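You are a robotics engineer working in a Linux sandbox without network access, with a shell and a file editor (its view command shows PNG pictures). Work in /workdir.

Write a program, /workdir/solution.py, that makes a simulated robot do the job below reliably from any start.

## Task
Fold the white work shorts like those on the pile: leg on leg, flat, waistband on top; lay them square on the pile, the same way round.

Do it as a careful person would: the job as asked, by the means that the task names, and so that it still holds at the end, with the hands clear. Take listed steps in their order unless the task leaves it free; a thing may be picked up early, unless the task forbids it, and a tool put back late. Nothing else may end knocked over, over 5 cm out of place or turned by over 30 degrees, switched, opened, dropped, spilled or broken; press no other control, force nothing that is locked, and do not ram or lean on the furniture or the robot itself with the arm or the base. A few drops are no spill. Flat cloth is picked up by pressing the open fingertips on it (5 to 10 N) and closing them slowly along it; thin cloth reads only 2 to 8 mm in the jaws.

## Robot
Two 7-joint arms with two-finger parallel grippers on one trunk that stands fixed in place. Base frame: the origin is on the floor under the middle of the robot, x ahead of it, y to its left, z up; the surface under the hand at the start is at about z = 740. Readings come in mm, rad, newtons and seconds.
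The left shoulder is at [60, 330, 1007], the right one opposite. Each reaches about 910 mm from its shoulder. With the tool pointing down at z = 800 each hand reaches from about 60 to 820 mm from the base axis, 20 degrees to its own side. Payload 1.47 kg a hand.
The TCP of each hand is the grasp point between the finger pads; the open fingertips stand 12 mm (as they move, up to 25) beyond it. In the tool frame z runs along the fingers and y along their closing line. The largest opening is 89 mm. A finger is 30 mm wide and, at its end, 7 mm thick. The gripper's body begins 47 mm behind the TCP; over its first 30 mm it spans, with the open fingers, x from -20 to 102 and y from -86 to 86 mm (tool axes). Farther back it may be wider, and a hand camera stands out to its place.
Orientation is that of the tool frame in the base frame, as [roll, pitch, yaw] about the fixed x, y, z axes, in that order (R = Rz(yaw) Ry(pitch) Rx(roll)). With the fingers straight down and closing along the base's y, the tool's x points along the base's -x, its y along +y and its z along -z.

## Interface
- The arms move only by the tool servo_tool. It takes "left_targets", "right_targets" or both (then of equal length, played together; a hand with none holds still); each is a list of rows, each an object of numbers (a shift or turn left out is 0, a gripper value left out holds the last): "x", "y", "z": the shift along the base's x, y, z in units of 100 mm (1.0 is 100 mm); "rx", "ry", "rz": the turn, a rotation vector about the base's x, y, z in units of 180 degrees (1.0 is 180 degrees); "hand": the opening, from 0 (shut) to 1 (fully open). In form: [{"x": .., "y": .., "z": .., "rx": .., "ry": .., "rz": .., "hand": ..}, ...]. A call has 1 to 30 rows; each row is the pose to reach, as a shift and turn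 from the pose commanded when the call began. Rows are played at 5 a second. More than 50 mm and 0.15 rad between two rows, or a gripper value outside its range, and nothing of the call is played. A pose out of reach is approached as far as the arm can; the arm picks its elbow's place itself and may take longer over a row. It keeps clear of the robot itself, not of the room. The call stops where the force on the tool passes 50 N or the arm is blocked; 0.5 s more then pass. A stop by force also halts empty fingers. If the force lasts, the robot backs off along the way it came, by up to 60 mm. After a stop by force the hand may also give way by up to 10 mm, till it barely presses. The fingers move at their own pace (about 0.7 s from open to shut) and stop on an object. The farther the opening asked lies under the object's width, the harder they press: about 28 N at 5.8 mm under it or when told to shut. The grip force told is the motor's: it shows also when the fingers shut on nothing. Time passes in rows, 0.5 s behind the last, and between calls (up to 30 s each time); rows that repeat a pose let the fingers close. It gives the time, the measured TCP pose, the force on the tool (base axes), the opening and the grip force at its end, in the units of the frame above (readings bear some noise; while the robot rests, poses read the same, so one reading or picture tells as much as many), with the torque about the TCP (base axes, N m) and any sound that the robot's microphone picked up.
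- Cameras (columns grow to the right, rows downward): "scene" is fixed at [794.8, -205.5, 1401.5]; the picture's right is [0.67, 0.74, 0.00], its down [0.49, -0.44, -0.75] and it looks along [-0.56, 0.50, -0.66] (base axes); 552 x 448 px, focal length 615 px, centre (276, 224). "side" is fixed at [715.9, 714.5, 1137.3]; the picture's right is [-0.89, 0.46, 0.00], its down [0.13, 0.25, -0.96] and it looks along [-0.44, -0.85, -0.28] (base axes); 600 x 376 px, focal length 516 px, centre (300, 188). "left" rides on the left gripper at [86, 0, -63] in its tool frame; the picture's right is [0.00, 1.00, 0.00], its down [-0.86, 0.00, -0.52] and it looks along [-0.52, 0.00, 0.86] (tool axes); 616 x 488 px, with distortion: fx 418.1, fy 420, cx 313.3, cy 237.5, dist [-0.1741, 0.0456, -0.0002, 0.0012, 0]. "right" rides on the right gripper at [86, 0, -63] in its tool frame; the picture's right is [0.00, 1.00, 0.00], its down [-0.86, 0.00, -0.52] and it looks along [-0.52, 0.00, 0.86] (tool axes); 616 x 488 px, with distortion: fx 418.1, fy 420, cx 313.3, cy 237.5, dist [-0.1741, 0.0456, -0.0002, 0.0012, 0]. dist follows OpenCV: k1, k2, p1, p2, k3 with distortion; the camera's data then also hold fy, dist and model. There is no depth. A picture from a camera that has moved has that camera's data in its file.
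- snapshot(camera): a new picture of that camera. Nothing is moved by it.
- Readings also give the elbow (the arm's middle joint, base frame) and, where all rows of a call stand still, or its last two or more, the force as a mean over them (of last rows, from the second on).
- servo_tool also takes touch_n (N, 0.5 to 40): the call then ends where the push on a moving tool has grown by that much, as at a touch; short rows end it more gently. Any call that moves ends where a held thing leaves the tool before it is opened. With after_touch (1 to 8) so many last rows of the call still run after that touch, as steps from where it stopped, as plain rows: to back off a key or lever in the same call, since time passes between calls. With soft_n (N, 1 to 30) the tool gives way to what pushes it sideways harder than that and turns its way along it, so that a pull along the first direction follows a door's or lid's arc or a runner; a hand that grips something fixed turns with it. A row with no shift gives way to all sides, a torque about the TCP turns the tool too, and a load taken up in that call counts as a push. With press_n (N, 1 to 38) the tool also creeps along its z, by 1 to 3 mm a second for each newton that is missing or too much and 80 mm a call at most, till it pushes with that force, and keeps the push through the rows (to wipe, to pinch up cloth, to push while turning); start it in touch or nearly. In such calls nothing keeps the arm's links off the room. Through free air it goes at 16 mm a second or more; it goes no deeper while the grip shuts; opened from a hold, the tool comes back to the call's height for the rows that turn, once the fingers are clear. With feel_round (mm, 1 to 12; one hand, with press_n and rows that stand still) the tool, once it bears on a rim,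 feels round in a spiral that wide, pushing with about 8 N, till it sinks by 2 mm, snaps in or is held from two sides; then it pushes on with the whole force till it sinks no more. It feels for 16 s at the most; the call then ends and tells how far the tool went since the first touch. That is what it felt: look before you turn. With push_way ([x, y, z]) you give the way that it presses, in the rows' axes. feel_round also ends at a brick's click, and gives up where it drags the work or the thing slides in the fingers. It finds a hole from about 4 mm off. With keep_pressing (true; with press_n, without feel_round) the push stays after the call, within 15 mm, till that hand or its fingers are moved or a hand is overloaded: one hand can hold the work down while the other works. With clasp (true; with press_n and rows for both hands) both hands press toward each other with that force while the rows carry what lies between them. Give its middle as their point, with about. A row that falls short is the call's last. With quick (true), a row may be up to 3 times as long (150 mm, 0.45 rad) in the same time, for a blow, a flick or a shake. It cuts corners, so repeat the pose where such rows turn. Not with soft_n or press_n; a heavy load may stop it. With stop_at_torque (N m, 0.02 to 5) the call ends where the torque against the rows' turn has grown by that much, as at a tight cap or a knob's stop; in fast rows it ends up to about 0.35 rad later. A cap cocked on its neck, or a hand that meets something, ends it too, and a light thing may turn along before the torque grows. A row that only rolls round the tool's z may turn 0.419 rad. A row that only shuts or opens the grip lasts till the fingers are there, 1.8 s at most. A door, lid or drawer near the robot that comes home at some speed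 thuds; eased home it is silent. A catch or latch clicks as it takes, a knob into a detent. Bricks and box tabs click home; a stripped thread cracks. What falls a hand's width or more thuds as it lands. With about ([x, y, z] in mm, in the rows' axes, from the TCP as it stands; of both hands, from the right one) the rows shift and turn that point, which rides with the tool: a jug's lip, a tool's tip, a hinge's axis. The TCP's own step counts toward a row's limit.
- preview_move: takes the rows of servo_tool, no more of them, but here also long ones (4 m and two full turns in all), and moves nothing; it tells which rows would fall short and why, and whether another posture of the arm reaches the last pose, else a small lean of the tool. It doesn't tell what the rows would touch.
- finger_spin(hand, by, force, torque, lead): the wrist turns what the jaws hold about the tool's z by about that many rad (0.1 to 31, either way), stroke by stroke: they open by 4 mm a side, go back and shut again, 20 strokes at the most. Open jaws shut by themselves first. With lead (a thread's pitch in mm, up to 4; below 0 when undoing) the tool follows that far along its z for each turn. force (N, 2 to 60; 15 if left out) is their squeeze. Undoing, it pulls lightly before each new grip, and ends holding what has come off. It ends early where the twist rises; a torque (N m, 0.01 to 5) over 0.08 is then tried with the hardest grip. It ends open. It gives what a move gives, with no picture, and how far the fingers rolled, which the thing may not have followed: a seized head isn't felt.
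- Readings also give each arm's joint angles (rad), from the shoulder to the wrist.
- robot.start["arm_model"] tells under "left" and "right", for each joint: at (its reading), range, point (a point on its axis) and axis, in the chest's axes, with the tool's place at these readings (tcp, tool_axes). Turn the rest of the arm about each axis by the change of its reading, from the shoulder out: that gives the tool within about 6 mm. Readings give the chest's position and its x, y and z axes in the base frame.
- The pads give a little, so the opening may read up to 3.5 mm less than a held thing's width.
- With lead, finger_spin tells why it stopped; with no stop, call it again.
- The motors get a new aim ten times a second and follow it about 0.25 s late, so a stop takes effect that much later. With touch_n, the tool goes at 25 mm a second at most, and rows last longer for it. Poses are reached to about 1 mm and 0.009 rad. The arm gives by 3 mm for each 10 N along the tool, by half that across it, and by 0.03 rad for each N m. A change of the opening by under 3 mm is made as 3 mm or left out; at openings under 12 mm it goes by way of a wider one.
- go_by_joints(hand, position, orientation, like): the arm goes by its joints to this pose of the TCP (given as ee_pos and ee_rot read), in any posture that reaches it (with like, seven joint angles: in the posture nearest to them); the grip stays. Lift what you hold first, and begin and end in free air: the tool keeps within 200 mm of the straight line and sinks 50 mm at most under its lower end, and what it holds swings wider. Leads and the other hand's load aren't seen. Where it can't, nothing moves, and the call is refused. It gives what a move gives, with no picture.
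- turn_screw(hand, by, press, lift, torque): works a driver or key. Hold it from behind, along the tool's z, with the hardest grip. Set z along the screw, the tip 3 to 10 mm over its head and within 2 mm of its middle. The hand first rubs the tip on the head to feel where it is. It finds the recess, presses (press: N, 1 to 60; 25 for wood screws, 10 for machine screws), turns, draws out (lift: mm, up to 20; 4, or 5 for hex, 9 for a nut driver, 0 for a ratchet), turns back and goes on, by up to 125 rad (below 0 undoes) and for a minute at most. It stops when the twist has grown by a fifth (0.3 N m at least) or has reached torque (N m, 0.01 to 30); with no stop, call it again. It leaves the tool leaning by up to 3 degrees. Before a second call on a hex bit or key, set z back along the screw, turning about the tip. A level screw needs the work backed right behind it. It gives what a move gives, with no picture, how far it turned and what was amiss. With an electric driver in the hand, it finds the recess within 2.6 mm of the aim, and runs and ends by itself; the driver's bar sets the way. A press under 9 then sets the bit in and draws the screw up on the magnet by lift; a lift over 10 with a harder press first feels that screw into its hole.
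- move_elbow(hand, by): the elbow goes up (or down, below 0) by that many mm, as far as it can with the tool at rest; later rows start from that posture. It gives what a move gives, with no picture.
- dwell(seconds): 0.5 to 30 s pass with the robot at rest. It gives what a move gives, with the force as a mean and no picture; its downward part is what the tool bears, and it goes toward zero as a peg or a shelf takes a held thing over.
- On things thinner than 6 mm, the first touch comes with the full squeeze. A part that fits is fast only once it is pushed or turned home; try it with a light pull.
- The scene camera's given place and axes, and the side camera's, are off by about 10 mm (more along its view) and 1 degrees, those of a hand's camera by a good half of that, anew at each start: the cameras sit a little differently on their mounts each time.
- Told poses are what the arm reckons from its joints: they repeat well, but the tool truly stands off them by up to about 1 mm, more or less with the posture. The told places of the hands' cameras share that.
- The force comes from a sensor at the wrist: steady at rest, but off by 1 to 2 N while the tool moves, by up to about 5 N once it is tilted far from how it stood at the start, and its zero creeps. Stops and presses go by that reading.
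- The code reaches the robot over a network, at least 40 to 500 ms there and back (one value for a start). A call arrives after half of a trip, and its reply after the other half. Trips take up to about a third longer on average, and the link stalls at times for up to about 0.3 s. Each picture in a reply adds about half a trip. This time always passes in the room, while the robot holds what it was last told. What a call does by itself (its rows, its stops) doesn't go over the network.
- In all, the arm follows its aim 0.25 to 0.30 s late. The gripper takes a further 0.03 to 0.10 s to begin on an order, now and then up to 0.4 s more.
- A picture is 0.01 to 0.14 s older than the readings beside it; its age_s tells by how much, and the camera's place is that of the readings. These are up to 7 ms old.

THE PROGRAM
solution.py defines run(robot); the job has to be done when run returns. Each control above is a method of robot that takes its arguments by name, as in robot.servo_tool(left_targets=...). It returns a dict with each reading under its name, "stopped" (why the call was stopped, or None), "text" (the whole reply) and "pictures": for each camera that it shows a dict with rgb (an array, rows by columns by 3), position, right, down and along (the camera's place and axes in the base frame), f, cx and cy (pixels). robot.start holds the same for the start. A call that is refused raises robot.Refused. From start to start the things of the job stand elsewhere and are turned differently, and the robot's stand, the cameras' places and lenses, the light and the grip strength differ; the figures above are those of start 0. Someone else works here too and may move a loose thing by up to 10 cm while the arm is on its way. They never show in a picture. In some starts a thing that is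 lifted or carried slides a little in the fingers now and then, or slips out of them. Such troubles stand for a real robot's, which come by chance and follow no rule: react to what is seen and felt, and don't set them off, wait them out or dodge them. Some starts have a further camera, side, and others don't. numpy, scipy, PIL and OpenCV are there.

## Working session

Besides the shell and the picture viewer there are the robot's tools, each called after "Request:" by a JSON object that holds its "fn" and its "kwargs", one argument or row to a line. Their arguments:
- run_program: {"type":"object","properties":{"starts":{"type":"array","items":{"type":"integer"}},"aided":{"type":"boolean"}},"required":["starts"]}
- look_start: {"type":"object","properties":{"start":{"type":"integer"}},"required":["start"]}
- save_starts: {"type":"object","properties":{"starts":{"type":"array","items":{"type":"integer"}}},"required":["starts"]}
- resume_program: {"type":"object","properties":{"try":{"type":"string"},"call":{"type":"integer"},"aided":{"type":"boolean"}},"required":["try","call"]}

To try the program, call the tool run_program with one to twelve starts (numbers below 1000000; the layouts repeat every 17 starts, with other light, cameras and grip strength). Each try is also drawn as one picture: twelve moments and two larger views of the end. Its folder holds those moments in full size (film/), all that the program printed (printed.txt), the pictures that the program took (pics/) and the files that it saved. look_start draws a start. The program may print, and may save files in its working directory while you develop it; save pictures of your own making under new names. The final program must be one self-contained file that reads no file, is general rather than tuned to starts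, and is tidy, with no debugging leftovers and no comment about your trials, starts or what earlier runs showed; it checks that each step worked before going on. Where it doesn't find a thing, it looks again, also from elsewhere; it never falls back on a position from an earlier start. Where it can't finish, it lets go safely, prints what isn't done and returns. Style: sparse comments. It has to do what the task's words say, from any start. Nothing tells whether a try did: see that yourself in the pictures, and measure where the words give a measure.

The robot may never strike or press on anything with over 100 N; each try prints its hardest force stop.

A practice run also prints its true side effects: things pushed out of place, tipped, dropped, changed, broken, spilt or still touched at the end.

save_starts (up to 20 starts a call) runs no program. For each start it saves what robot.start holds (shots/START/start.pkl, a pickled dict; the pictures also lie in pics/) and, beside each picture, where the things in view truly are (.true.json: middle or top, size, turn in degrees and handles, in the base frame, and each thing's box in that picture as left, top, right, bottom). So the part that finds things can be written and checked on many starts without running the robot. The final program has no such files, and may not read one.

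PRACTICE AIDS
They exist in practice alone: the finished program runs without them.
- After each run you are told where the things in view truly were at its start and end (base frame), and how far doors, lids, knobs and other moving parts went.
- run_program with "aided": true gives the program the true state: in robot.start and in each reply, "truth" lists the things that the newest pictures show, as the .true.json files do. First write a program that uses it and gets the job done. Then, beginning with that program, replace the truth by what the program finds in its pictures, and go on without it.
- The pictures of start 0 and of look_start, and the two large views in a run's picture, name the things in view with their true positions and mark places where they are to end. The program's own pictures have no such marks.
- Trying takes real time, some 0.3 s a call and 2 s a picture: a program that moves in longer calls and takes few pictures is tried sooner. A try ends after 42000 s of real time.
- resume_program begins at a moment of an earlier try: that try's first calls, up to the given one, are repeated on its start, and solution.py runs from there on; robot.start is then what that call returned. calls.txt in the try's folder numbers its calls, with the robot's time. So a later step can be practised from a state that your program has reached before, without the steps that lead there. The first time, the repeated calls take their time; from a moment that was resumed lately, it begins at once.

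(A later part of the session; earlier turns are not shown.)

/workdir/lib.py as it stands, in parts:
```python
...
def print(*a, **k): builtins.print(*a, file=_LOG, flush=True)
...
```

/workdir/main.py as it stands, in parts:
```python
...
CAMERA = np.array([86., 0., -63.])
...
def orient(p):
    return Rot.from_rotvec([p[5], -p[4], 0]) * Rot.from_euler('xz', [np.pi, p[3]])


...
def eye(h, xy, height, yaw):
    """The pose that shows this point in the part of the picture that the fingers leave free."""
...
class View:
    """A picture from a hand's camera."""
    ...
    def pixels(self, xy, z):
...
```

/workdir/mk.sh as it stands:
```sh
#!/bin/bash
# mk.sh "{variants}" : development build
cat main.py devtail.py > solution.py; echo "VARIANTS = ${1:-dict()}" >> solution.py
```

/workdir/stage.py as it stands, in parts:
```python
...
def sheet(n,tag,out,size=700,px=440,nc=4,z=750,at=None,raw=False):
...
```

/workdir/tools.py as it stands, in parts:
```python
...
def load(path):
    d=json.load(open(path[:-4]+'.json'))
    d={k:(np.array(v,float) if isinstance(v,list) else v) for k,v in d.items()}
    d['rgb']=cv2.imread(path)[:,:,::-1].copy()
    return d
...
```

```bash
cd /workdir && sed -n 365,470p main.py; cat tools.py dry.py cal.py kin.py
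```

```text
    def pinch(self, goal, opening=.55, surface=TABLE):
        """Presses the open fingertips on the cloth and shuts them; True if each hand has cloth."""
        def at(z):
            return {h: np.r_[p[:2], surface + z, p[3:]] for h, p in goal.items()}

        self.travel({h: hold(h, p[:2], surface + 130, p[3], p[4:]) for h, p in goal.items()}, opening)
        self.move(at(70), at(46), step=60, quick=True)
        if any(norm((self.at(h) - p)[:3]) > 12 for h, p in at(46).items()):
            raise Trouble('the cloth is out of reach')
        for h in goal:
            self.move({h: at(10)[h]}, step=5, touch_n=4)
        self.grip(goal, 0, press_n=7)
        return all(self.holds(h) for h in goal)

    def release(self, ways, opening=.45):
        """Opens these hands and draws each off, first a little along its way."""
        self.grip(ways, opening)
        now = {h: (self.tip(h), self.at(h)) for h in ways}
        self.move(*[{h: hold(h, t[:2] + np.multiply(ways[h], off), t[2] + up, p[3], p[4:], 645) for h, (t, p) in now.items()}
                    for off, up in ((22, 28), (28, 110))])

    def picture(self, h):
        return View(self.robot.snapshot(camera=h)['pictures'][h], self.mount[h])

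    def look(self, h, xy, height, yaw=None, alone=True):
        goal = {k: parked(k) for k in HANDS if alone}
        goal[h] = eye(h, xy, height, bearing(h, xy) if yaw is None else yaw)
        self.travel(goal)
        return self.picture(h)


class Job:
    def __init__(self, robot):
        self.arms = Arms(robot)
        self.edge = self.pile = self.shorts = self.room = None
        self.tried = []

    def survey(self):
        """Finds the table's edge, the pile, the shorts and the free room, and calibrates the cameras."""
        arms, pictures = self.arms, {h: [] for h in HANDS}

        def both(left, right):
            arms.travel({'left': eye('left', *left), 'right': eye('right', *right)})
            for h in HANDS:
                pictures[h].append(arms.picture(h).data)

        for h in HANDS:
            arms.by_joints(h, parked(h))
        both((np.array([500., 420]), 600, 0), (np.array([500., -180]), 600, 0))
        self.edge = table_edge([View(pictures[h][0]) for h in HANDS])
        middle = self.edge + 260
        both((np.array([middle, 480]), 420, -.9), (np.array([middle, -250]), 400, .9))
        both((np.array([middle, 330]), 480, .7), (np.array([middle, -450]), 500, -.4))
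        arms.mount = {h: mount_error(pictures[h], self.edge) for h in HANDS}
        views = [View(p, arms.mount[h]) for h in HANDS for p in pictures[h]]
        self.edge = table_edge(views[::3])
        self.pile = max((find_pile(v, self.edge) for v in views[::3]), key=lambda f: f[1])[0]
        self.locate_pile()
        self.locate_shorts(views[::3])
        things = [o for v in views[3::2] for o in self.outlines(v, 60)
                  if o[:, 1].mean() < self.shorts[1] - 230 and self.edge < o[:, 0].mean() < self.edge + 540]
        self.room = max([o[:, 1].max() + 30 for o in things] + [-620])

    def locate_pile(self):
        spots = [] if self.pile is None else [self.pile]
        for spot in spots + [np.array([self.edge + 280, y, 0]) for y in (600, 300, 0)]:
            place, fit = find_pile(self.arms.look('left', spot[:2], 520, spot[2]), self.edge)
            if fit > .5 and norm(place[:2] - spot[:2]) > 40:
                place, fit = find_pile(self.arms.look('left', place[:2], 520, place[2]), self.edge)
            if fit > .8:
                self.pile = place
                return
        raise Trouble('the pile was not found')

    def locate_shorts(self, views=()):
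        def largest(views):
            seen = [(cv2.contourArea(o.astype(np.float32)), o.mean(0)) for v in views for o in self.outlines(v)]
            seen = [s for s in seen if s[1][1] < self.pile[1] + 100 and s[1][0] > self.edge]
            return max(seen, key=lambda s: s[0], default=(0, None))

        area, self.shorts = largest(views)
        for h, y in (('left', 100), ('right', -250), ('left', 400)):
            if area < 25000:
                area, self.shorts = largest([self.arms.look(h, np.array([self.edge + 280, y]), 600, 0)])
        if area < 25000:
            raise Trouble('the shorts were not found')

    def pile_outline(self):
        return self.pile[:2] + FOLDED @ axes(self.pile[2])

    def outlines(self, view, least=2000, z=TABLE + 8, with_pile=False):
        """Outlines of white things, counter-clockwise, a point for each mm."""
        mask = view.cloth(self.edge)
        if not with_pile:
            pile = view.pixels(resample(self.pile_outline(), 20), PILE_TOP - 8).astype(np.int32)
            mask &= 1 - cv2.dilate(cv2.fillPoly(np.zeros_like(mask), [pile], 1), disk(25))
        contours = cv2.findContours(mask, cv2.RETR_EXTERNAL, cv2.CHAIN_APPROX_NONE)[0]
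        return [resample(view.points(gaussian_filter1d(c[:, 0] * 1., 1, axis=0, mode='wrap'), z), 1)
                for c in contours if cv2.contourArea(c) > least]

    def outline(self, view, near, **options):
        seen = self.outlines(view, **options)
        if not seen:
            raise Trouble('the shorts are not in view')
        return max(seen, key=lambda o: cv2.pointPolygonTest(o.astype(np.float32), tuple(map(float, near)), True))

import numpy as np, cv2, json, glob, os, sys
def load(path):
    d=json.load(open(path[:-4]+'.json'))
    d={k:(np.array(v,float) if isinstance(v,list) else v) for k,v in d.items()}
    d['rgb']=cv2.imread(path)[:,:,::-1].copy()
    return d
def project(c,P):
    Q=np.asarray(P,float)-c['position']
    z=Q@c['along']; z=np.where(z>1,z,1e-3)
    x=Q@c['right']/z; y=Q@c['down']/z
    if 'dist' in c:
        k1,k2,p1,p2,k3=c['dist']; r2=np.minimum(x*x+y*y,4)
        g=1+k1*r2+k2*r2*r2+k3*r2**3
        x,y=x*g+2*p1*x*y+p2*(r2+2*x*x), y*g+p1*(r2+2*y*y)+2*p2*x*y
    return np.stack([c['cx']+c['f']*x,c['cy']+c.get('fy',c['f'])*y],-1)
def ortho(c,x0,x1,y0,y1,z,res=1.0):
    # robot's view: up = +x, left = +y
    xs=np.arange(x1,x0,-res); ys=np.arange(y1,y0,-res)
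    X,Y=np.meshgrid(xs,ys,indexing='ij')
    uv=project(c,np.stack([X,Y,np.full_like(X,z)],-1)).astype(np.float32)
    return cv2.remap(c['rgb'],uv[...,0],uv[...,1],cv2.INTER_CUBIC)
def gridlines(im,x1,y1,res=1.0,step=50):
    im=im.copy()
    h,w=im.shape[:2]
    for x in np.arange(np.floor(x1/step)*step,x1-h*res,-step):
        r=int((x1-x)/res); cv2.line(im,(0,r),(12,r),(255,255,0)); cv2.putText(im,str(int(x)),(14,r+4),0,.35,(255,255,0))
        for y in np.arange(np.floor(y1/step)*step,y1-w*res,-step):
            cv2.circle(im,(int((y1-y)/res),r),1,(0,255,255),-1)
    for y in np.arange(np.floor(y1/step)*step,y1-w*res,-step):
        q=int((y1-y)/res); cv2.line(im,(q,0),(q,8),(255,255,0)); cv2.putText(im,str(int(y)),(q-10,20),0,.35,(255,255,0))
    return im
def save(p,im): cv2.imwrite(p,im[:,:,::-1] if im.ndim==3 else im)
def grid(ims,nc,w=None,h=None):
    w=w or ims[0].shape[1]; h=h or ims[0].shape[0]
    out=[]
    for i in ims:
        s=min(w/i.shape[1],h/i.shape[0]); i=cv2.resize(i,None,fx=s,fy=s,interpolation=cv2.INTER_AREA)
        if i.ndim==2: i=np.dstack([i]*3)
        o=np.zeros((h,w,3),np.uint8); o[:i.shape[0],:i.shape[1]]=i[:h,:w]; out.append(o)
    while len(out)%nc: out.append(np.zeros_like(out[0]))
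    return np.vstack([np.hstack(out[i:i+nc]) for i in range(0,len(out),nc)])
if __name__=='__main__':
    # tools.py run [ncols] [width] [filter...]
    run=sorted(glob.glob(f'runs/{sys.argv[1]}*'))[-1]; nc=int(sys.argv[2]); w=int(sys.argv[3])
    fs=sorted(glob.glob(run+'/pics/*.png'))
    if len(sys.argv)>4:
        lo,hi=int(sys.argv[4]),int(sys.argv[5]); fs=[f for f in fs if lo<=int(os.path.basename(f).split('_')[0])<=hi]
    if len(sys.argv)>6: fs=[f for f in fs if sys.argv[6] in f]
    ims=[]
    for f in fs:
        im=cv2.imread(f)[:,:,::-1].copy()
        if os.path.exists(f[:-4]+'.json'):
            c=json.load(open(f[:-4]+'.json'))
            if c['down'][2]>0.3 and ('left' in f or 'right' in f): im=im[::-1,::-1].copy()
        cv2.putText(im,os.path.basename(f)[:-4],(10,30),0,1,(255,255,0),2); ims.append(im)
    save('pics/v.png',grid(ims,nc,w,int(w*.8)))
    print(run,len(ims))
"""kinematics-only stand-in for the robot: catches coding errors and bad rows"""
import pickle, json, glob, sys, runpy, copy, numpy as np
from scipy.spatial.transform import Rotation as Rot
class Refused(Exception): pass
class Dry:
    Refused=Refused
    def __init__(s,k):
        s.start=pickle.load(open(f'/workdir/shots/{k}/start.pkl','rb'))
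        s.truth=[t for f in glob.glob(f'/workdir/shots/{k}/pics/*.true.json') for t in json.load(open(f))['things']]
        s.start['truth']=s.truth; s.cur={a:b for a,b in s.start.items() if a not in('pictures',)}; s.cur['text']=''
    def out(s): return copy.deepcopy(s.cur)
    def servo_tool(s,**kw):
        n=0
        for h in ('left','right'):
            rows=kw.get(h+'_targets')
            if not rows: continue
            assert len(rows)<=30; assert n in(0,len(rows)); n=len(rows)
            m=3 if kw.get('quick') else 1
            p0=np.array(s.cur[h+'_ee_pos']); R0=Rot.from_euler('xyz',s.cur[h+'_ee_rot']); p,R=p0,R0
            for r in rows:
                q=p0+100*np.array([r.get(a,0) for a in 'xyz']); Q=Rot.from_rotvec(np.pi*np.array([r.get('r'+a,0) for a in 'xyz']))*R0
                assert np.linalg.norm(q-p)<=50*m and (Q*R.inv()).magnitude()<=.15*m,(np.linalg.norm(q-p),(Q*R.inv()).magnitude())
                p,R=q,Q
                if 'hand' in r: assert 0<=r['hand']<=1; s.cur[h+'_width']=max(3,89*r['hand'])
            s.cur[h+'_ee_pos']=p.tolist(); s.cur[h+'_ee_rot']=R.as_euler('xyz').tolist()
        s.cur['time']=round(s.cur['time']+n*.2+.8,1); return s.out()
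    def go_by_joints(s,hand,position,orientation,like=None):
        s.cur[hand+'_ee_pos']=position; s.cur[hand+'_ee_rot']=orientation; return s.out()
    def dwell(s,seconds): return s.out()
    def snapshot(s,camera): return {'truth':s.truth,'pictures':{camera:s.start['pictures'][camera]},'text':'','stopped':None}
if __name__=='__main__':
    for k in sys.argv[1:]: runpy.run_path('/workdir/solution.py')['run'](Dry(int(k)))
from endview import *
from scipy.spatial.transform import Rotation as Rot
from scipy.optimize import least_squares
TABLE=740.
def ground(c, uv, z):
    K = np.array([[c['f'], 0, c['cx']], [0, c['fy'], c['cy']], [0, 0, 1]])
    n = cv2.undistortPoints(np.asarray(uv, float).reshape(-1, 1, 2), K, np.array(c['dist']))[:, 0]
    d = c['along'] + n[:, :1] * c['right'] + n[:, 1:] * c['down']
    return (c['position'] + d * (z - c['position'][2]) / np.minimum(d[:, 2:], -.05))[:, :2]
def remount(c,e):
    R=np.c_[c['right'],c['down'],c['along']]; Q=R@Rot.from_rotvec(np.array(e[3:6])/500).as_matrix()
    k=1+(e[6]/500 if len(e)>6 else 0)
    return {**c,'position':c['position']+R@e[:3],'right':Q[:,0],'down':Q[:,1],'along':Q[:,2],'f':c['f']*k,'fy':c['fy']*k}
def specks(c,x0):
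    L=np.log(c['rgb'].astype(np.float32)+4); b=L[...,2]+L[...,1]
    tint=cv2.medianBlur(np.clip((L[...,0]-L[...,2])*200,0,255).astype(np.uint8),15)/200
    wood=cv2.erode((tint>.42).astype(np.uint8),np.ones((9,9)))
    d=cv2.GaussianBlur(b,(0,0),1.2)-cv2.GaussianBlur(b,(0,0),4)
    v,u=np.nonzero((d==cv2.dilate(d,np.ones((7,7))))&(d>.2)&(wood>0))
    k=(u>4)&(v>4)&(u<611)&(v<483); u,v=u[k],v[k]
    sub=lambda a,m,z:(a-z)/(2*(a-2*m+z))
    uv=np.c_[u+sub(d[v,u-1],d[v,u],d[v,u+1]),v+sub(d[v-1,u],d[v,u],d[v+1,u])]
    return uv[ground(c,uv,TABLE)[:,0]>x0+10]
from scipy.spatial import cKDTree
def calibrate(cs,x0,n=6):
    S=[specks(c,x0) for c in cs]; e=np.zeros(n)
    for rad in (30,10,4):
        G=[ground(remount(c,e),s,TABLE) for c,s in zip(cs,S)]; pairs=[]
        for i in range(len(cs)):
            for j in range(i):
                D=G[i][:,None]-G[j]; a,b=np.nonzero(np.linalg.norm(D,axis=2)<rad)
                if len(a)<6: continue
                if rad>5:
                    X=np.c_[D[a,b],G[i][a]*.03]
                    votes=(np.linalg.norm(X[:,None]-X,axis=2)<3.5).sum(1)
                    k=votes>=max(4,.6*votes.max()); a,b=a[k],b[k]
                if len(a): pairs.append((i,j,a,b))
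        def res(e):
            G=[ground(remount(c,e),s,TABLE) for c,s in zip(cs,S)]
            return np.concatenate([(G[i][a]-G[j][b]).ravel() for i,j,a,b in pairs]+[e*.1])
        r=least_squares(res,e,loss='cauchy',f_scale=rad/5); e=r.x
    return e,sum(len(p[2]) for p in pairs),np.median(np.abs(r.fun)),[len(s) for s in S]
X0={0:190,1:190,2:240,3:240,4:190,5:240,6:190,7:240,8:190,9:190,10:240,11:290,12:190,13:340,14:240,15:240,16:290}
if __name__=='__main__':
    ims=[]
    for r in runs_of('007'):
        k=int(r.split('start')[-1]); fs=[f for t,f,l in tagged(r) if 'left' in f]
        cs=[load(f) for f in fs]; cs=[c for c in cs if c['along'][2]<-.9]
        for n in (6,7):
            e,m,s,N=calibrate(cs,X0[k],n); print(k,len(cs),e.round(1),m,round(s,2),N)
import numpy as np, pickle
from scipy.spatial.transform import Rotation as Rot
from scipy.optimize import least_squares
D=pickle.load(open('/workdir/shots/0/start.pkl','rb'))
def rod(a,t):
    K=np.array([[0,-a[2],a[1]],[a[2],0,-a[0]],[-a[1],a[0],0]])
    return np.eye(3)+np.sin(t)*K+(1-np.cos(t))*K@K
def fk(h,q,full=False):
    m=D['arm_model'][h]; R=np.eye(3); t=np.array(D['chest position'],float); pts=[];ax=[]
    for i in range(7):
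        a=np.array(m['axis'][i]); a=a/np.linalg.norm(a); p=np.array(m['point'][i])
        pts.append(R@p+t); ax.append(R@a)
        Ri=rod(a,q[i]-m['at'][i]); t=R@(p-Ri@p)+t; R=R@Ri
    out=R@np.array(m['tcp'])+t, R@np.array(m['tool_axes']).T
    return out+(np.array(pts),np.array(ax)) if full else out
def ik(h,p,R,q0=None,n=60):
    m=D['arm_model'][h]; rg=np.array(m['range']); q=np.array(q0 if q0 is not None else m['at'],float)
    R=R.as_matrix() if hasattr(R,'as_matrix') else R
    for i in range(n):
        a,B,pts,ax=fk(h,q,True)
        e=np.r_[(np.array(p)-a)/200,Rot.from_matrix(R@B.T).as_rotvec()]
        if np.linalg.norm(e)<1e-3: break
        J=np.vstack([np.cross(ax,a-pts).T/200,ax.T])
        dq=J.T@np.linalg.solve(J@J.T+.01*np.eye(6),e)
        q=np.clip(q+dq*min(1,.3/np.abs(dq).max()),rg[:,0]+.03,rg[:,1]-.03)
    return q,np.linalg.norm(e[:3])*200,np.linalg.norm(e[3:])
if __name__=='__main__':
    def down(yaw=0.0, lean=0.0):
        return Rot.from_euler('z', yaw) * Rot.from_euler('y', lean) * Rot.from_euler('xyz', [np.pi, 0, np.pi])
    for z,lean in [(750,0),(800,0),(1000,0),(1150,0),(1250,0),(1300,-.5),(1400,-.8),(1500,-1.2),(1600,-1.57)]:
        print('z',z,'lean',lean)
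        for x in range(850,199,-100):
            s=''
            for y in range(800,-501,-50):
                az=np.arctan2(y-330,x-60)
                R=Rot.from_euler('z',az)*down(0,lean)
                q,e,r=ik('left',[x,y,z],R,[-az,0,0,1.5,0,1.5,0]) 
                q2,e2,r2=ik('left',[x,y,z],R,[-az,0,0,1.5,0,1.5,2.8]) 
                s+='#' if min(e+r*100,e2+r2*100)<2 else '.'
            print(x,s)
```

View /workdir/start0/pics/000_scene.png

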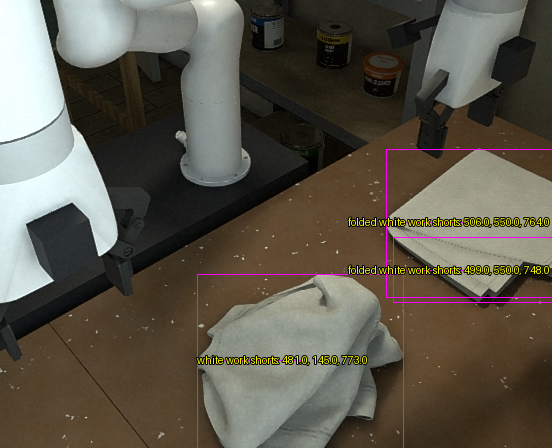

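```bash
cd /workdir && sed -n 322,366p main.py; ls runs/007_start7 runs/007_start7/pics; cat runs/007_start7/printed.txt | tail -30
```

```text
            shift = {h: goal.get(h, now[h]) - now[h] for h in now}
            turn = .36 if options.get('quick') else .115
            n = int(max(1 + max(norm(d[:3]) / step, norm(d[3:]) / turn) for d in shift.values()))
            rows += [{h: now[h] + shift[h] * (i + 1) / n for h in now} for i in range(n)]
            now = rows[-1]
        for first in range(0, len(rows), 30):
            targets = {}
            for h in now:
                start = self.at(h)
                steps = [np.r_[(r[h] - start)[:3] / 100, (orient(r[h]) * orient(start).inv()).as_rotvec() / np.pi]
                         for r in rows[first:first + 30]]
                hand = {} if opening is None else {'hand': opening}
                targets[h + '_targets'] = [dict(zip(('x', 'y', 'z', 'rx', 'ry', 'rz'), s.tolist()), **hand) for s in steps]
            self.state = self.robot.servo_tool(**targets, **options)
            if self.state['stopped']:
                return False
        return True

    def carry(self, *goals, **options):
        done = self.move(*goals, **options)
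        if not all(self.holds(h) for h in goals[-1]):
            raise Trouble('the cloth slipped out of the fingers')
        if not done or any(norm((self.at(h) - p)[:3]) > 25 for h, p in goals[-1].items()):
            raise Trouble('an arm did not get through')

    def by_joints(self, h, p):
        try:
            self.state = self.robot.go_by_joints(hand=h, position=p[:3].tolist(), like=[0, -.3, 0, 1.9, 0, 1.3, 0],
                                                 orientation=orient(p).as_euler('xyz').tolist())
        except self.robot.Refused:
            self.move({h: p}, step=120, quick=True)

    def travel(self, goal, opening=1):
        """With empty hands through free air."""
        self.move(goal, goal, step=120, quick=True, opening=opening)
        for h, p in goal.items():
            if norm((self.at(h) - p)[:3]) > 12:
                self.by_joints(h, hold(h, p[:2], max(p[2], 950), p[3], p[4:]) if p[2] < 950 else p)
                self.move({h: p}, step=120, quick=True)

    def grip(self, hands, opening, **options):
        self.state = self.robot.servo_tool(**{h + '_targets': [{'hand': opening}] for h in hands}, **options)

    def pinch(self, goal, opening=.55, surface=TABLE):
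        """Presses the open fingertips on the cloth and shuts them; True if each hand has cloth."""
runs/007_start7:
calls.txt
film
film.png
log.txt
pics
printed.txt
solution.py

runs/007_start7/pics:
000_left.json
000_left.png
000_right.json
000_right.png
000_scene.json
000_scene.png
000_side.json
000_side.png
005_left.json
005_left.png
006_right.json
006_right.png
017_right.json
017_right.png
031_left.json
031_left.png
041_left.json
041_left.png
051_left.json
051_left.png
060_scene.json
060_scene.png
061_side.json
061_side.png
063_scene.json
063_scene.png
064_side.json
064_side.png
066_scene.json
066_scene.png
067_side.json
067_side.png
072_left.json
072_left.png
073_scene.json
073_scene.png
074_side.json
074_side.png
```

```bash
cd /workdir && ./mk.sh && python dry2.py 7 2 9; python -c "
from stage import *
sheet('007','half','pics/s1.png',size=800,px=400)"
```

```text
Not done: the shorts did not lie flat.
= mount_error [0.0, 0.0, 0.0, 0.0, 0.0, 0.0]
= mount_error [0.0, 0.0, 0.0, 0.0, 0.0, 0.0]
= find_pile [[596.58, 423.84, 0.25], 0.87]
= find_pile [[514.5, 113.9, 0.15], 0.23]
= find_pile [[596.58, 423.84, 0.25], 0.87]
= locate_pile None
= locate_shorts None
= survey None
= take_first_corner -0.79
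= take_second_corner 0.0
= lay_flat {left: [725.0, 202.0], right: [725.0, -202.0]}
= measure_flat [{left: [722.51, 175.77], right: [720.94, -174.56]}, {left: [249.09, 230.68], right: [306.54, -289.72]}, [[1.0, -0.0], [0.0, 1.0]], 37.05]
= lay_flat {left: [725.0, 202.0], right: [725.0, -202.0]}
= measure_flat [{left: [722.51, 175.77], right: [720.94, -174.56]}, {left: [249.09, 230.68], right: [306.54, -289.72]}, [[1.0, -0.0], [0.0, 1.0]], 37.05]
= lay_flat {left: [725.0, 202.0], right: [725.0, -202.0]}
= measure_flat [{left: [722.51, 175.77], right: [720.94, -174.56]}, {left: [249.09, 230.68], right: [306.54, -289.72]}, [[1.0, -0.0], [0.0, 1.0]], 37.05]
= lay_flat {left: [725.0, 202.0], right: [725.0, -202.0]}
= measure_flat [{left: [722.51, 175.77], right: [720.94, -174.56]}, {left: [249.09, 230.68], right: [306.54, -289.72]}, [[1.0, -0.0], [0.0, 1.0]], 37.05]
= TROUBLE spread the shorts did not lie flat
= TROUBLE attempt the shorts did not lie flat
= let_go None

Not done: the legs do not lie on each other.
= mount_error [0.0, 0.0, 0.0, -0.0, -0.0, 0.0]
= mount_error [0.0, 0.0, 0.0, 0.0, 0.0, 0.0]
= find_pile [[508.49, 611.34, -0.36], 1.0]
= find_pile [[558.61, 217.91, -0.0], 0.29]
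= find_pile [[508.49, 611.34, -0.36], 1.0]
= locate_pile None
= locate_shorts None
= survey None
= take_first_corner -0.8
= take_second_corner 0.0
= lay_flat {left: [725.0, 282.0], right: [725.0, -122.0]}
= measure_flat [{left: [723.75, 259.15], right: [729.87, -89.63]}, {left: [245.58, 327.06], right: [22.23, -415.83]}, [[1.0, 0.02], [-0.02, 1.0]], 14.29]
= lay_flat {left: [725.0, 282.0], right: [725.0, -122.0]}
= measure_flat [{left: [723.75, 259.15], right: [729.87, -89.63]}, {left: [245.58, 327.06], right: [22.23, -415.83]}, [[1.0, 0.02], [-0.02, 1.0]], 14.29]
= spread [{left: [723.75, 259.15], right: [729.87, -89.63]}, {left: [245.58, 327.06], right: [22.23, -415.83]}, [[1.0, 0.02], [-0.02, 1.0]]]
= flip None
= flip None
= fold_leg_on_leg [494.3, -59.34]
= TROUBLE measure_half the legs do not lie on each other
= TROUBLE attempt the legs do not lie on each other
= let_go None

Not done: the legs do not lie on each other.
= mount_error [-0.0, 0.0, 0.0, -0.0, -0.0, -0.0]
= mount_error [-0.0, 0.0, 0.0, 0.0, -0.0, 0.0]
= find_pile [[459.26, 494.04, 0.35], 0.85]
= find_pile [[446.74, 45.79, -0.67], 0.31]
= find_pile [[459.26, 494.04, 0.35], 0.85]
= locate_pile None
= locate_shorts None
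= survey None
= take_first_corner -0.78
= take_second_corner 3.14
= lay_flat {left: [675.0, 222.0], right: [675.0, -182.0]}
= measure_flat [{left: [659.4, 189.47], right: [661.3, -157.17]}, {left: [183.04, 265.09], right: [204.35, -221.31]}, [[1.0, 0.01], [-0.01, 1.0]], 30.04]
= lay_flat {left: [675.0, 222.0], right: [675.0, -182.0]}
= measure_flat [{left: [659.4, 189.47], right: [661.3, -157.17]}, {left: [183.04, 265.09], right: [204.35, -221.31]}, [[1.0, 0.01], [-0.01, 1.0]], 30.04]
= lay_flat {left: [675.0, 222.0], right: [675.0, -182.0]}
= measure_flat [{left: [659.4, 189.47], right: [661.3, -157.17]}, {left: [183.04, 265.09], right: [204.35, -221.31]}, [[1.0, 0.01], [-0.01, 1.0]], 30.04]
= lay_flat {left: [675.0, 222.0], right: [675.0, -182.0]}
= measure_flat [{left: [659.4, 189.47], right: [661.3, -157.17]}, {left: [183.04, 265.09], right: [204.35, -221.31]}, [[1.0, 0.01], [-0.01, 1.0]], 30.04]
= spread [{left: [659.4, 189.47], right: [661.3, -157.17]}, {left: [183.04, 265.09], right: [204.35, -221.31]}, [[1.0, 0.01], [-0.01, 1.0]]]
= flip None
= flip None
= fold_leg_on_leg [426.12, -125.13]
= TROUBLE measure_half the legs do not lie on each other
= TROUBLE attempt the legs do not lie on each other
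= let_go None
```

View /workdir/pics/s1.png

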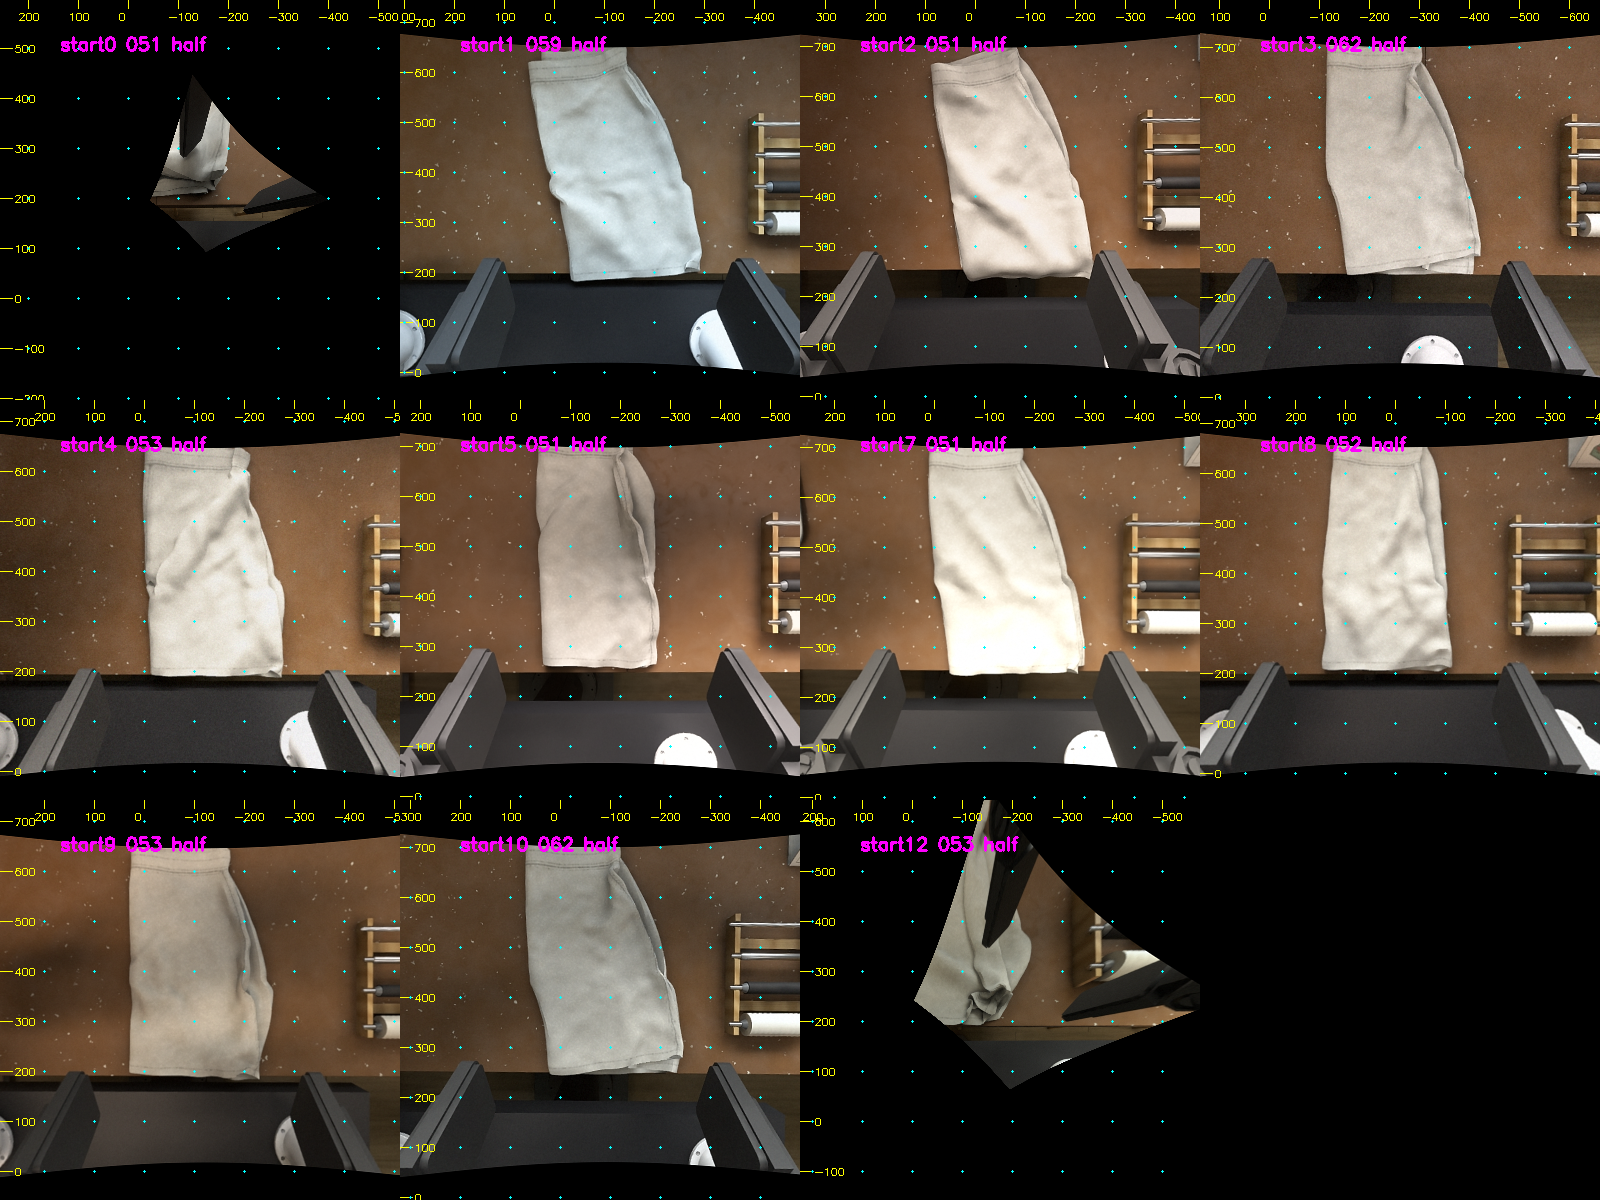

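```bash
cd /workdir && cat > frame.py <<'EOF'
from main import *
import tools
d0=tools.load('start0/pics/000_left.png')
def fake(p):
    R=orient(p); d=dict(d0); d['position']=p[:3]+R.apply(CAMERA); d['right']=R.apply([0,1,0]); d['down']=R.apply([-.857,0,-.515]); d['along']=R.apply([-.515,0,.857]); return View(d)
if __name__=='__main__':
  for x,y in ((730,0),(730,100),(730,-100),(780,100),(830,-150)):
    for H in (640,720):
        mid=np.array([x-240.,y]); h='left' if y>-60 else 'right'
        p=eye(h,mid,H,0); v=fake(p)
        pts=np.array([[x,y+180],[x,y-180],[x-480,y+300],[x-480,y-300.]])
        print(x,y,H,p.round(2).tolist(),v.pixels(pts,745).round().astype(int).tolist())
EOF
python frame.py; grep -n "snap\|real" runs/007_start7/log.txt | cut -c1-90 | head -80
```

```text
730 0 640 [431.71, -0.0, 1290.74, 0.0, 0.36, 0.0] [[193, 2], [434, 2], [133, 311], [494, 311]]
730 0 720 [379.73, 40.63, 1366.4, 0.0, 0.44, -0.06] [[207, 23], [414, 24], [146, 303], [478, 293]]
730 100 640 [431.71, 100.0, 1290.74, 0.0, 0.36, 0.0] [[193, 2], [434, 2], [133, 311], [494, 311]]
730 100 720 [408.57, 112.61, 1368.68, 0.0, 0.4, -0.02] [[207, 21], [419, 21], [148, 299], [478, 296]]
730 -100 640 [431.71, -100.0, 1290.74, 0.0, 0.36, 0.0] [[193, 2], [434, 2], [133, 311], [494, 311]]
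730 -100 720 [408.57, -112.61, 1368.68, 0.0, 0.4, 0.02] [[208, 21], [420, 20], [149, 296], [479, 299]]
780 100 640 [481.71, 100.0, 1290.74, 0.0, 0.36, 0.0] [[193, 2], [434, 2], [133, 311], [494, 311]]
780 100 720 [434.44, 123.07, 1366.67, 0.0, 0.43, -0.04] [[208, 23], [416, 23], [147, 301], [479, 296]]
830 -150 640 [531.71, -150.0, 1290.74, 0.0, 0.36, 0.0] [[193, 2], [434, 2], [133, 311], [494, 311]]
830 -150 720 [482.09, -167.17, 1366.46, 0.0, 0.44, 0.03] [[211, 24], [419, 23], [148, 296], [480, 300]]
1:home t 3.7 real 8 
4:home t 7.4 real 17 
7: t 9.7 real 23 
10:snap  ('left', 'right') {'own_corners': [[470.0, 126.0, 741.0], [432.0, 15.0, 741.0], [
11: t 11.8 real 30 
14:over t 15.1 real 149 
17:touch t 16.8 real 279 
21:pinch t 18.7 real 369 
24:lift t 23.0 real 481 
27:lay t 28.1 real 594 
30:look t 30.4 real 655 
33:snap laid ('right',) {'own_corners': [[543.0, 76.0, 745.0], [420.0, -210.0, 756.0], [60
35:over t 33.6 real 757 
38:touch t 35.4 real 816 
42:pinch t 37.1 real 875 
45:up t 41.9 real 1013 
48:stretch t 44.1 real 1075 
52:layflat t 49.2 real 1231 
55:grip t 51.3 real 1256 
58:off t 53.4 real 1261 
61:look t 55.5 real 1266 
64:snap flat ('left',) {'own_corners': [[236.0, 259.0, 754.0], [252.0, -289.0, 752.0], [71
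66:over t 57.9 real 1275 
69:touch t 59.9 real 1304 
73:pinch t 61.6 real 1349 
76:fold t 64.7 real 1427 
79:grip t 66.0 real 1460 
82:off t 67.5 real 1483 
85:look t 70.1 real 1490 
88:snap band folded ('left',) {'own_corners': [[449.0, 230.0, 754.0], [258.0, -289.0, 752.
90:over t 73.1 real 1499 
93:touch t 75.0 real 1532 
97:pinch t 76.3 real 1565 
100:hem t 80.4 real 1682 
103:grip t 81.7 real 1715 
106:off t 83.0 real 1743 
109:look t 85.1 real 1748 
112:snap half ('left',) {'own_corners': [[255.0, -279.0, 765.0], [259.0, -298.0, 751.0], [
114:over t 88.4 real 1781 
117:touch t 90.4 real 1831 
121:touch t 92.3 real 1889 
125:pinch t 96.3 real 2026 
128:railup t 98.8 real 2114 
132:snap  ('scene', 'side') {'own_corners': [[436.0, -288.0, 935.0], [469.0, -298.0, 941.0
134:above t 103.0 real 2208 
137:snap  ('scene', 'side') {'own_corners': [[716.0, 245.0, 889.0], [736.0, 223.0, 891.0],
138:onto t 107.4 real 2344 
141:snap  ('scene', 'side') {'own_corners': [[615.0, 308.0, 774.0], [625.0, 283.0, 783.0],
142:grip t 109.9 real 2446 
145:off t 112.1 real 2492 
148:look t 114.2 real 2500 
151:snap laid on pile ('left',) {'own_corners': [[614.0, 307.0, 774.0], [625.0, 283.0, 781
152:snap  ('scene', 'side') {'own_corners': [[614.0, 307.0, 774.0], [625.0, 283.0, 781.0],
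```

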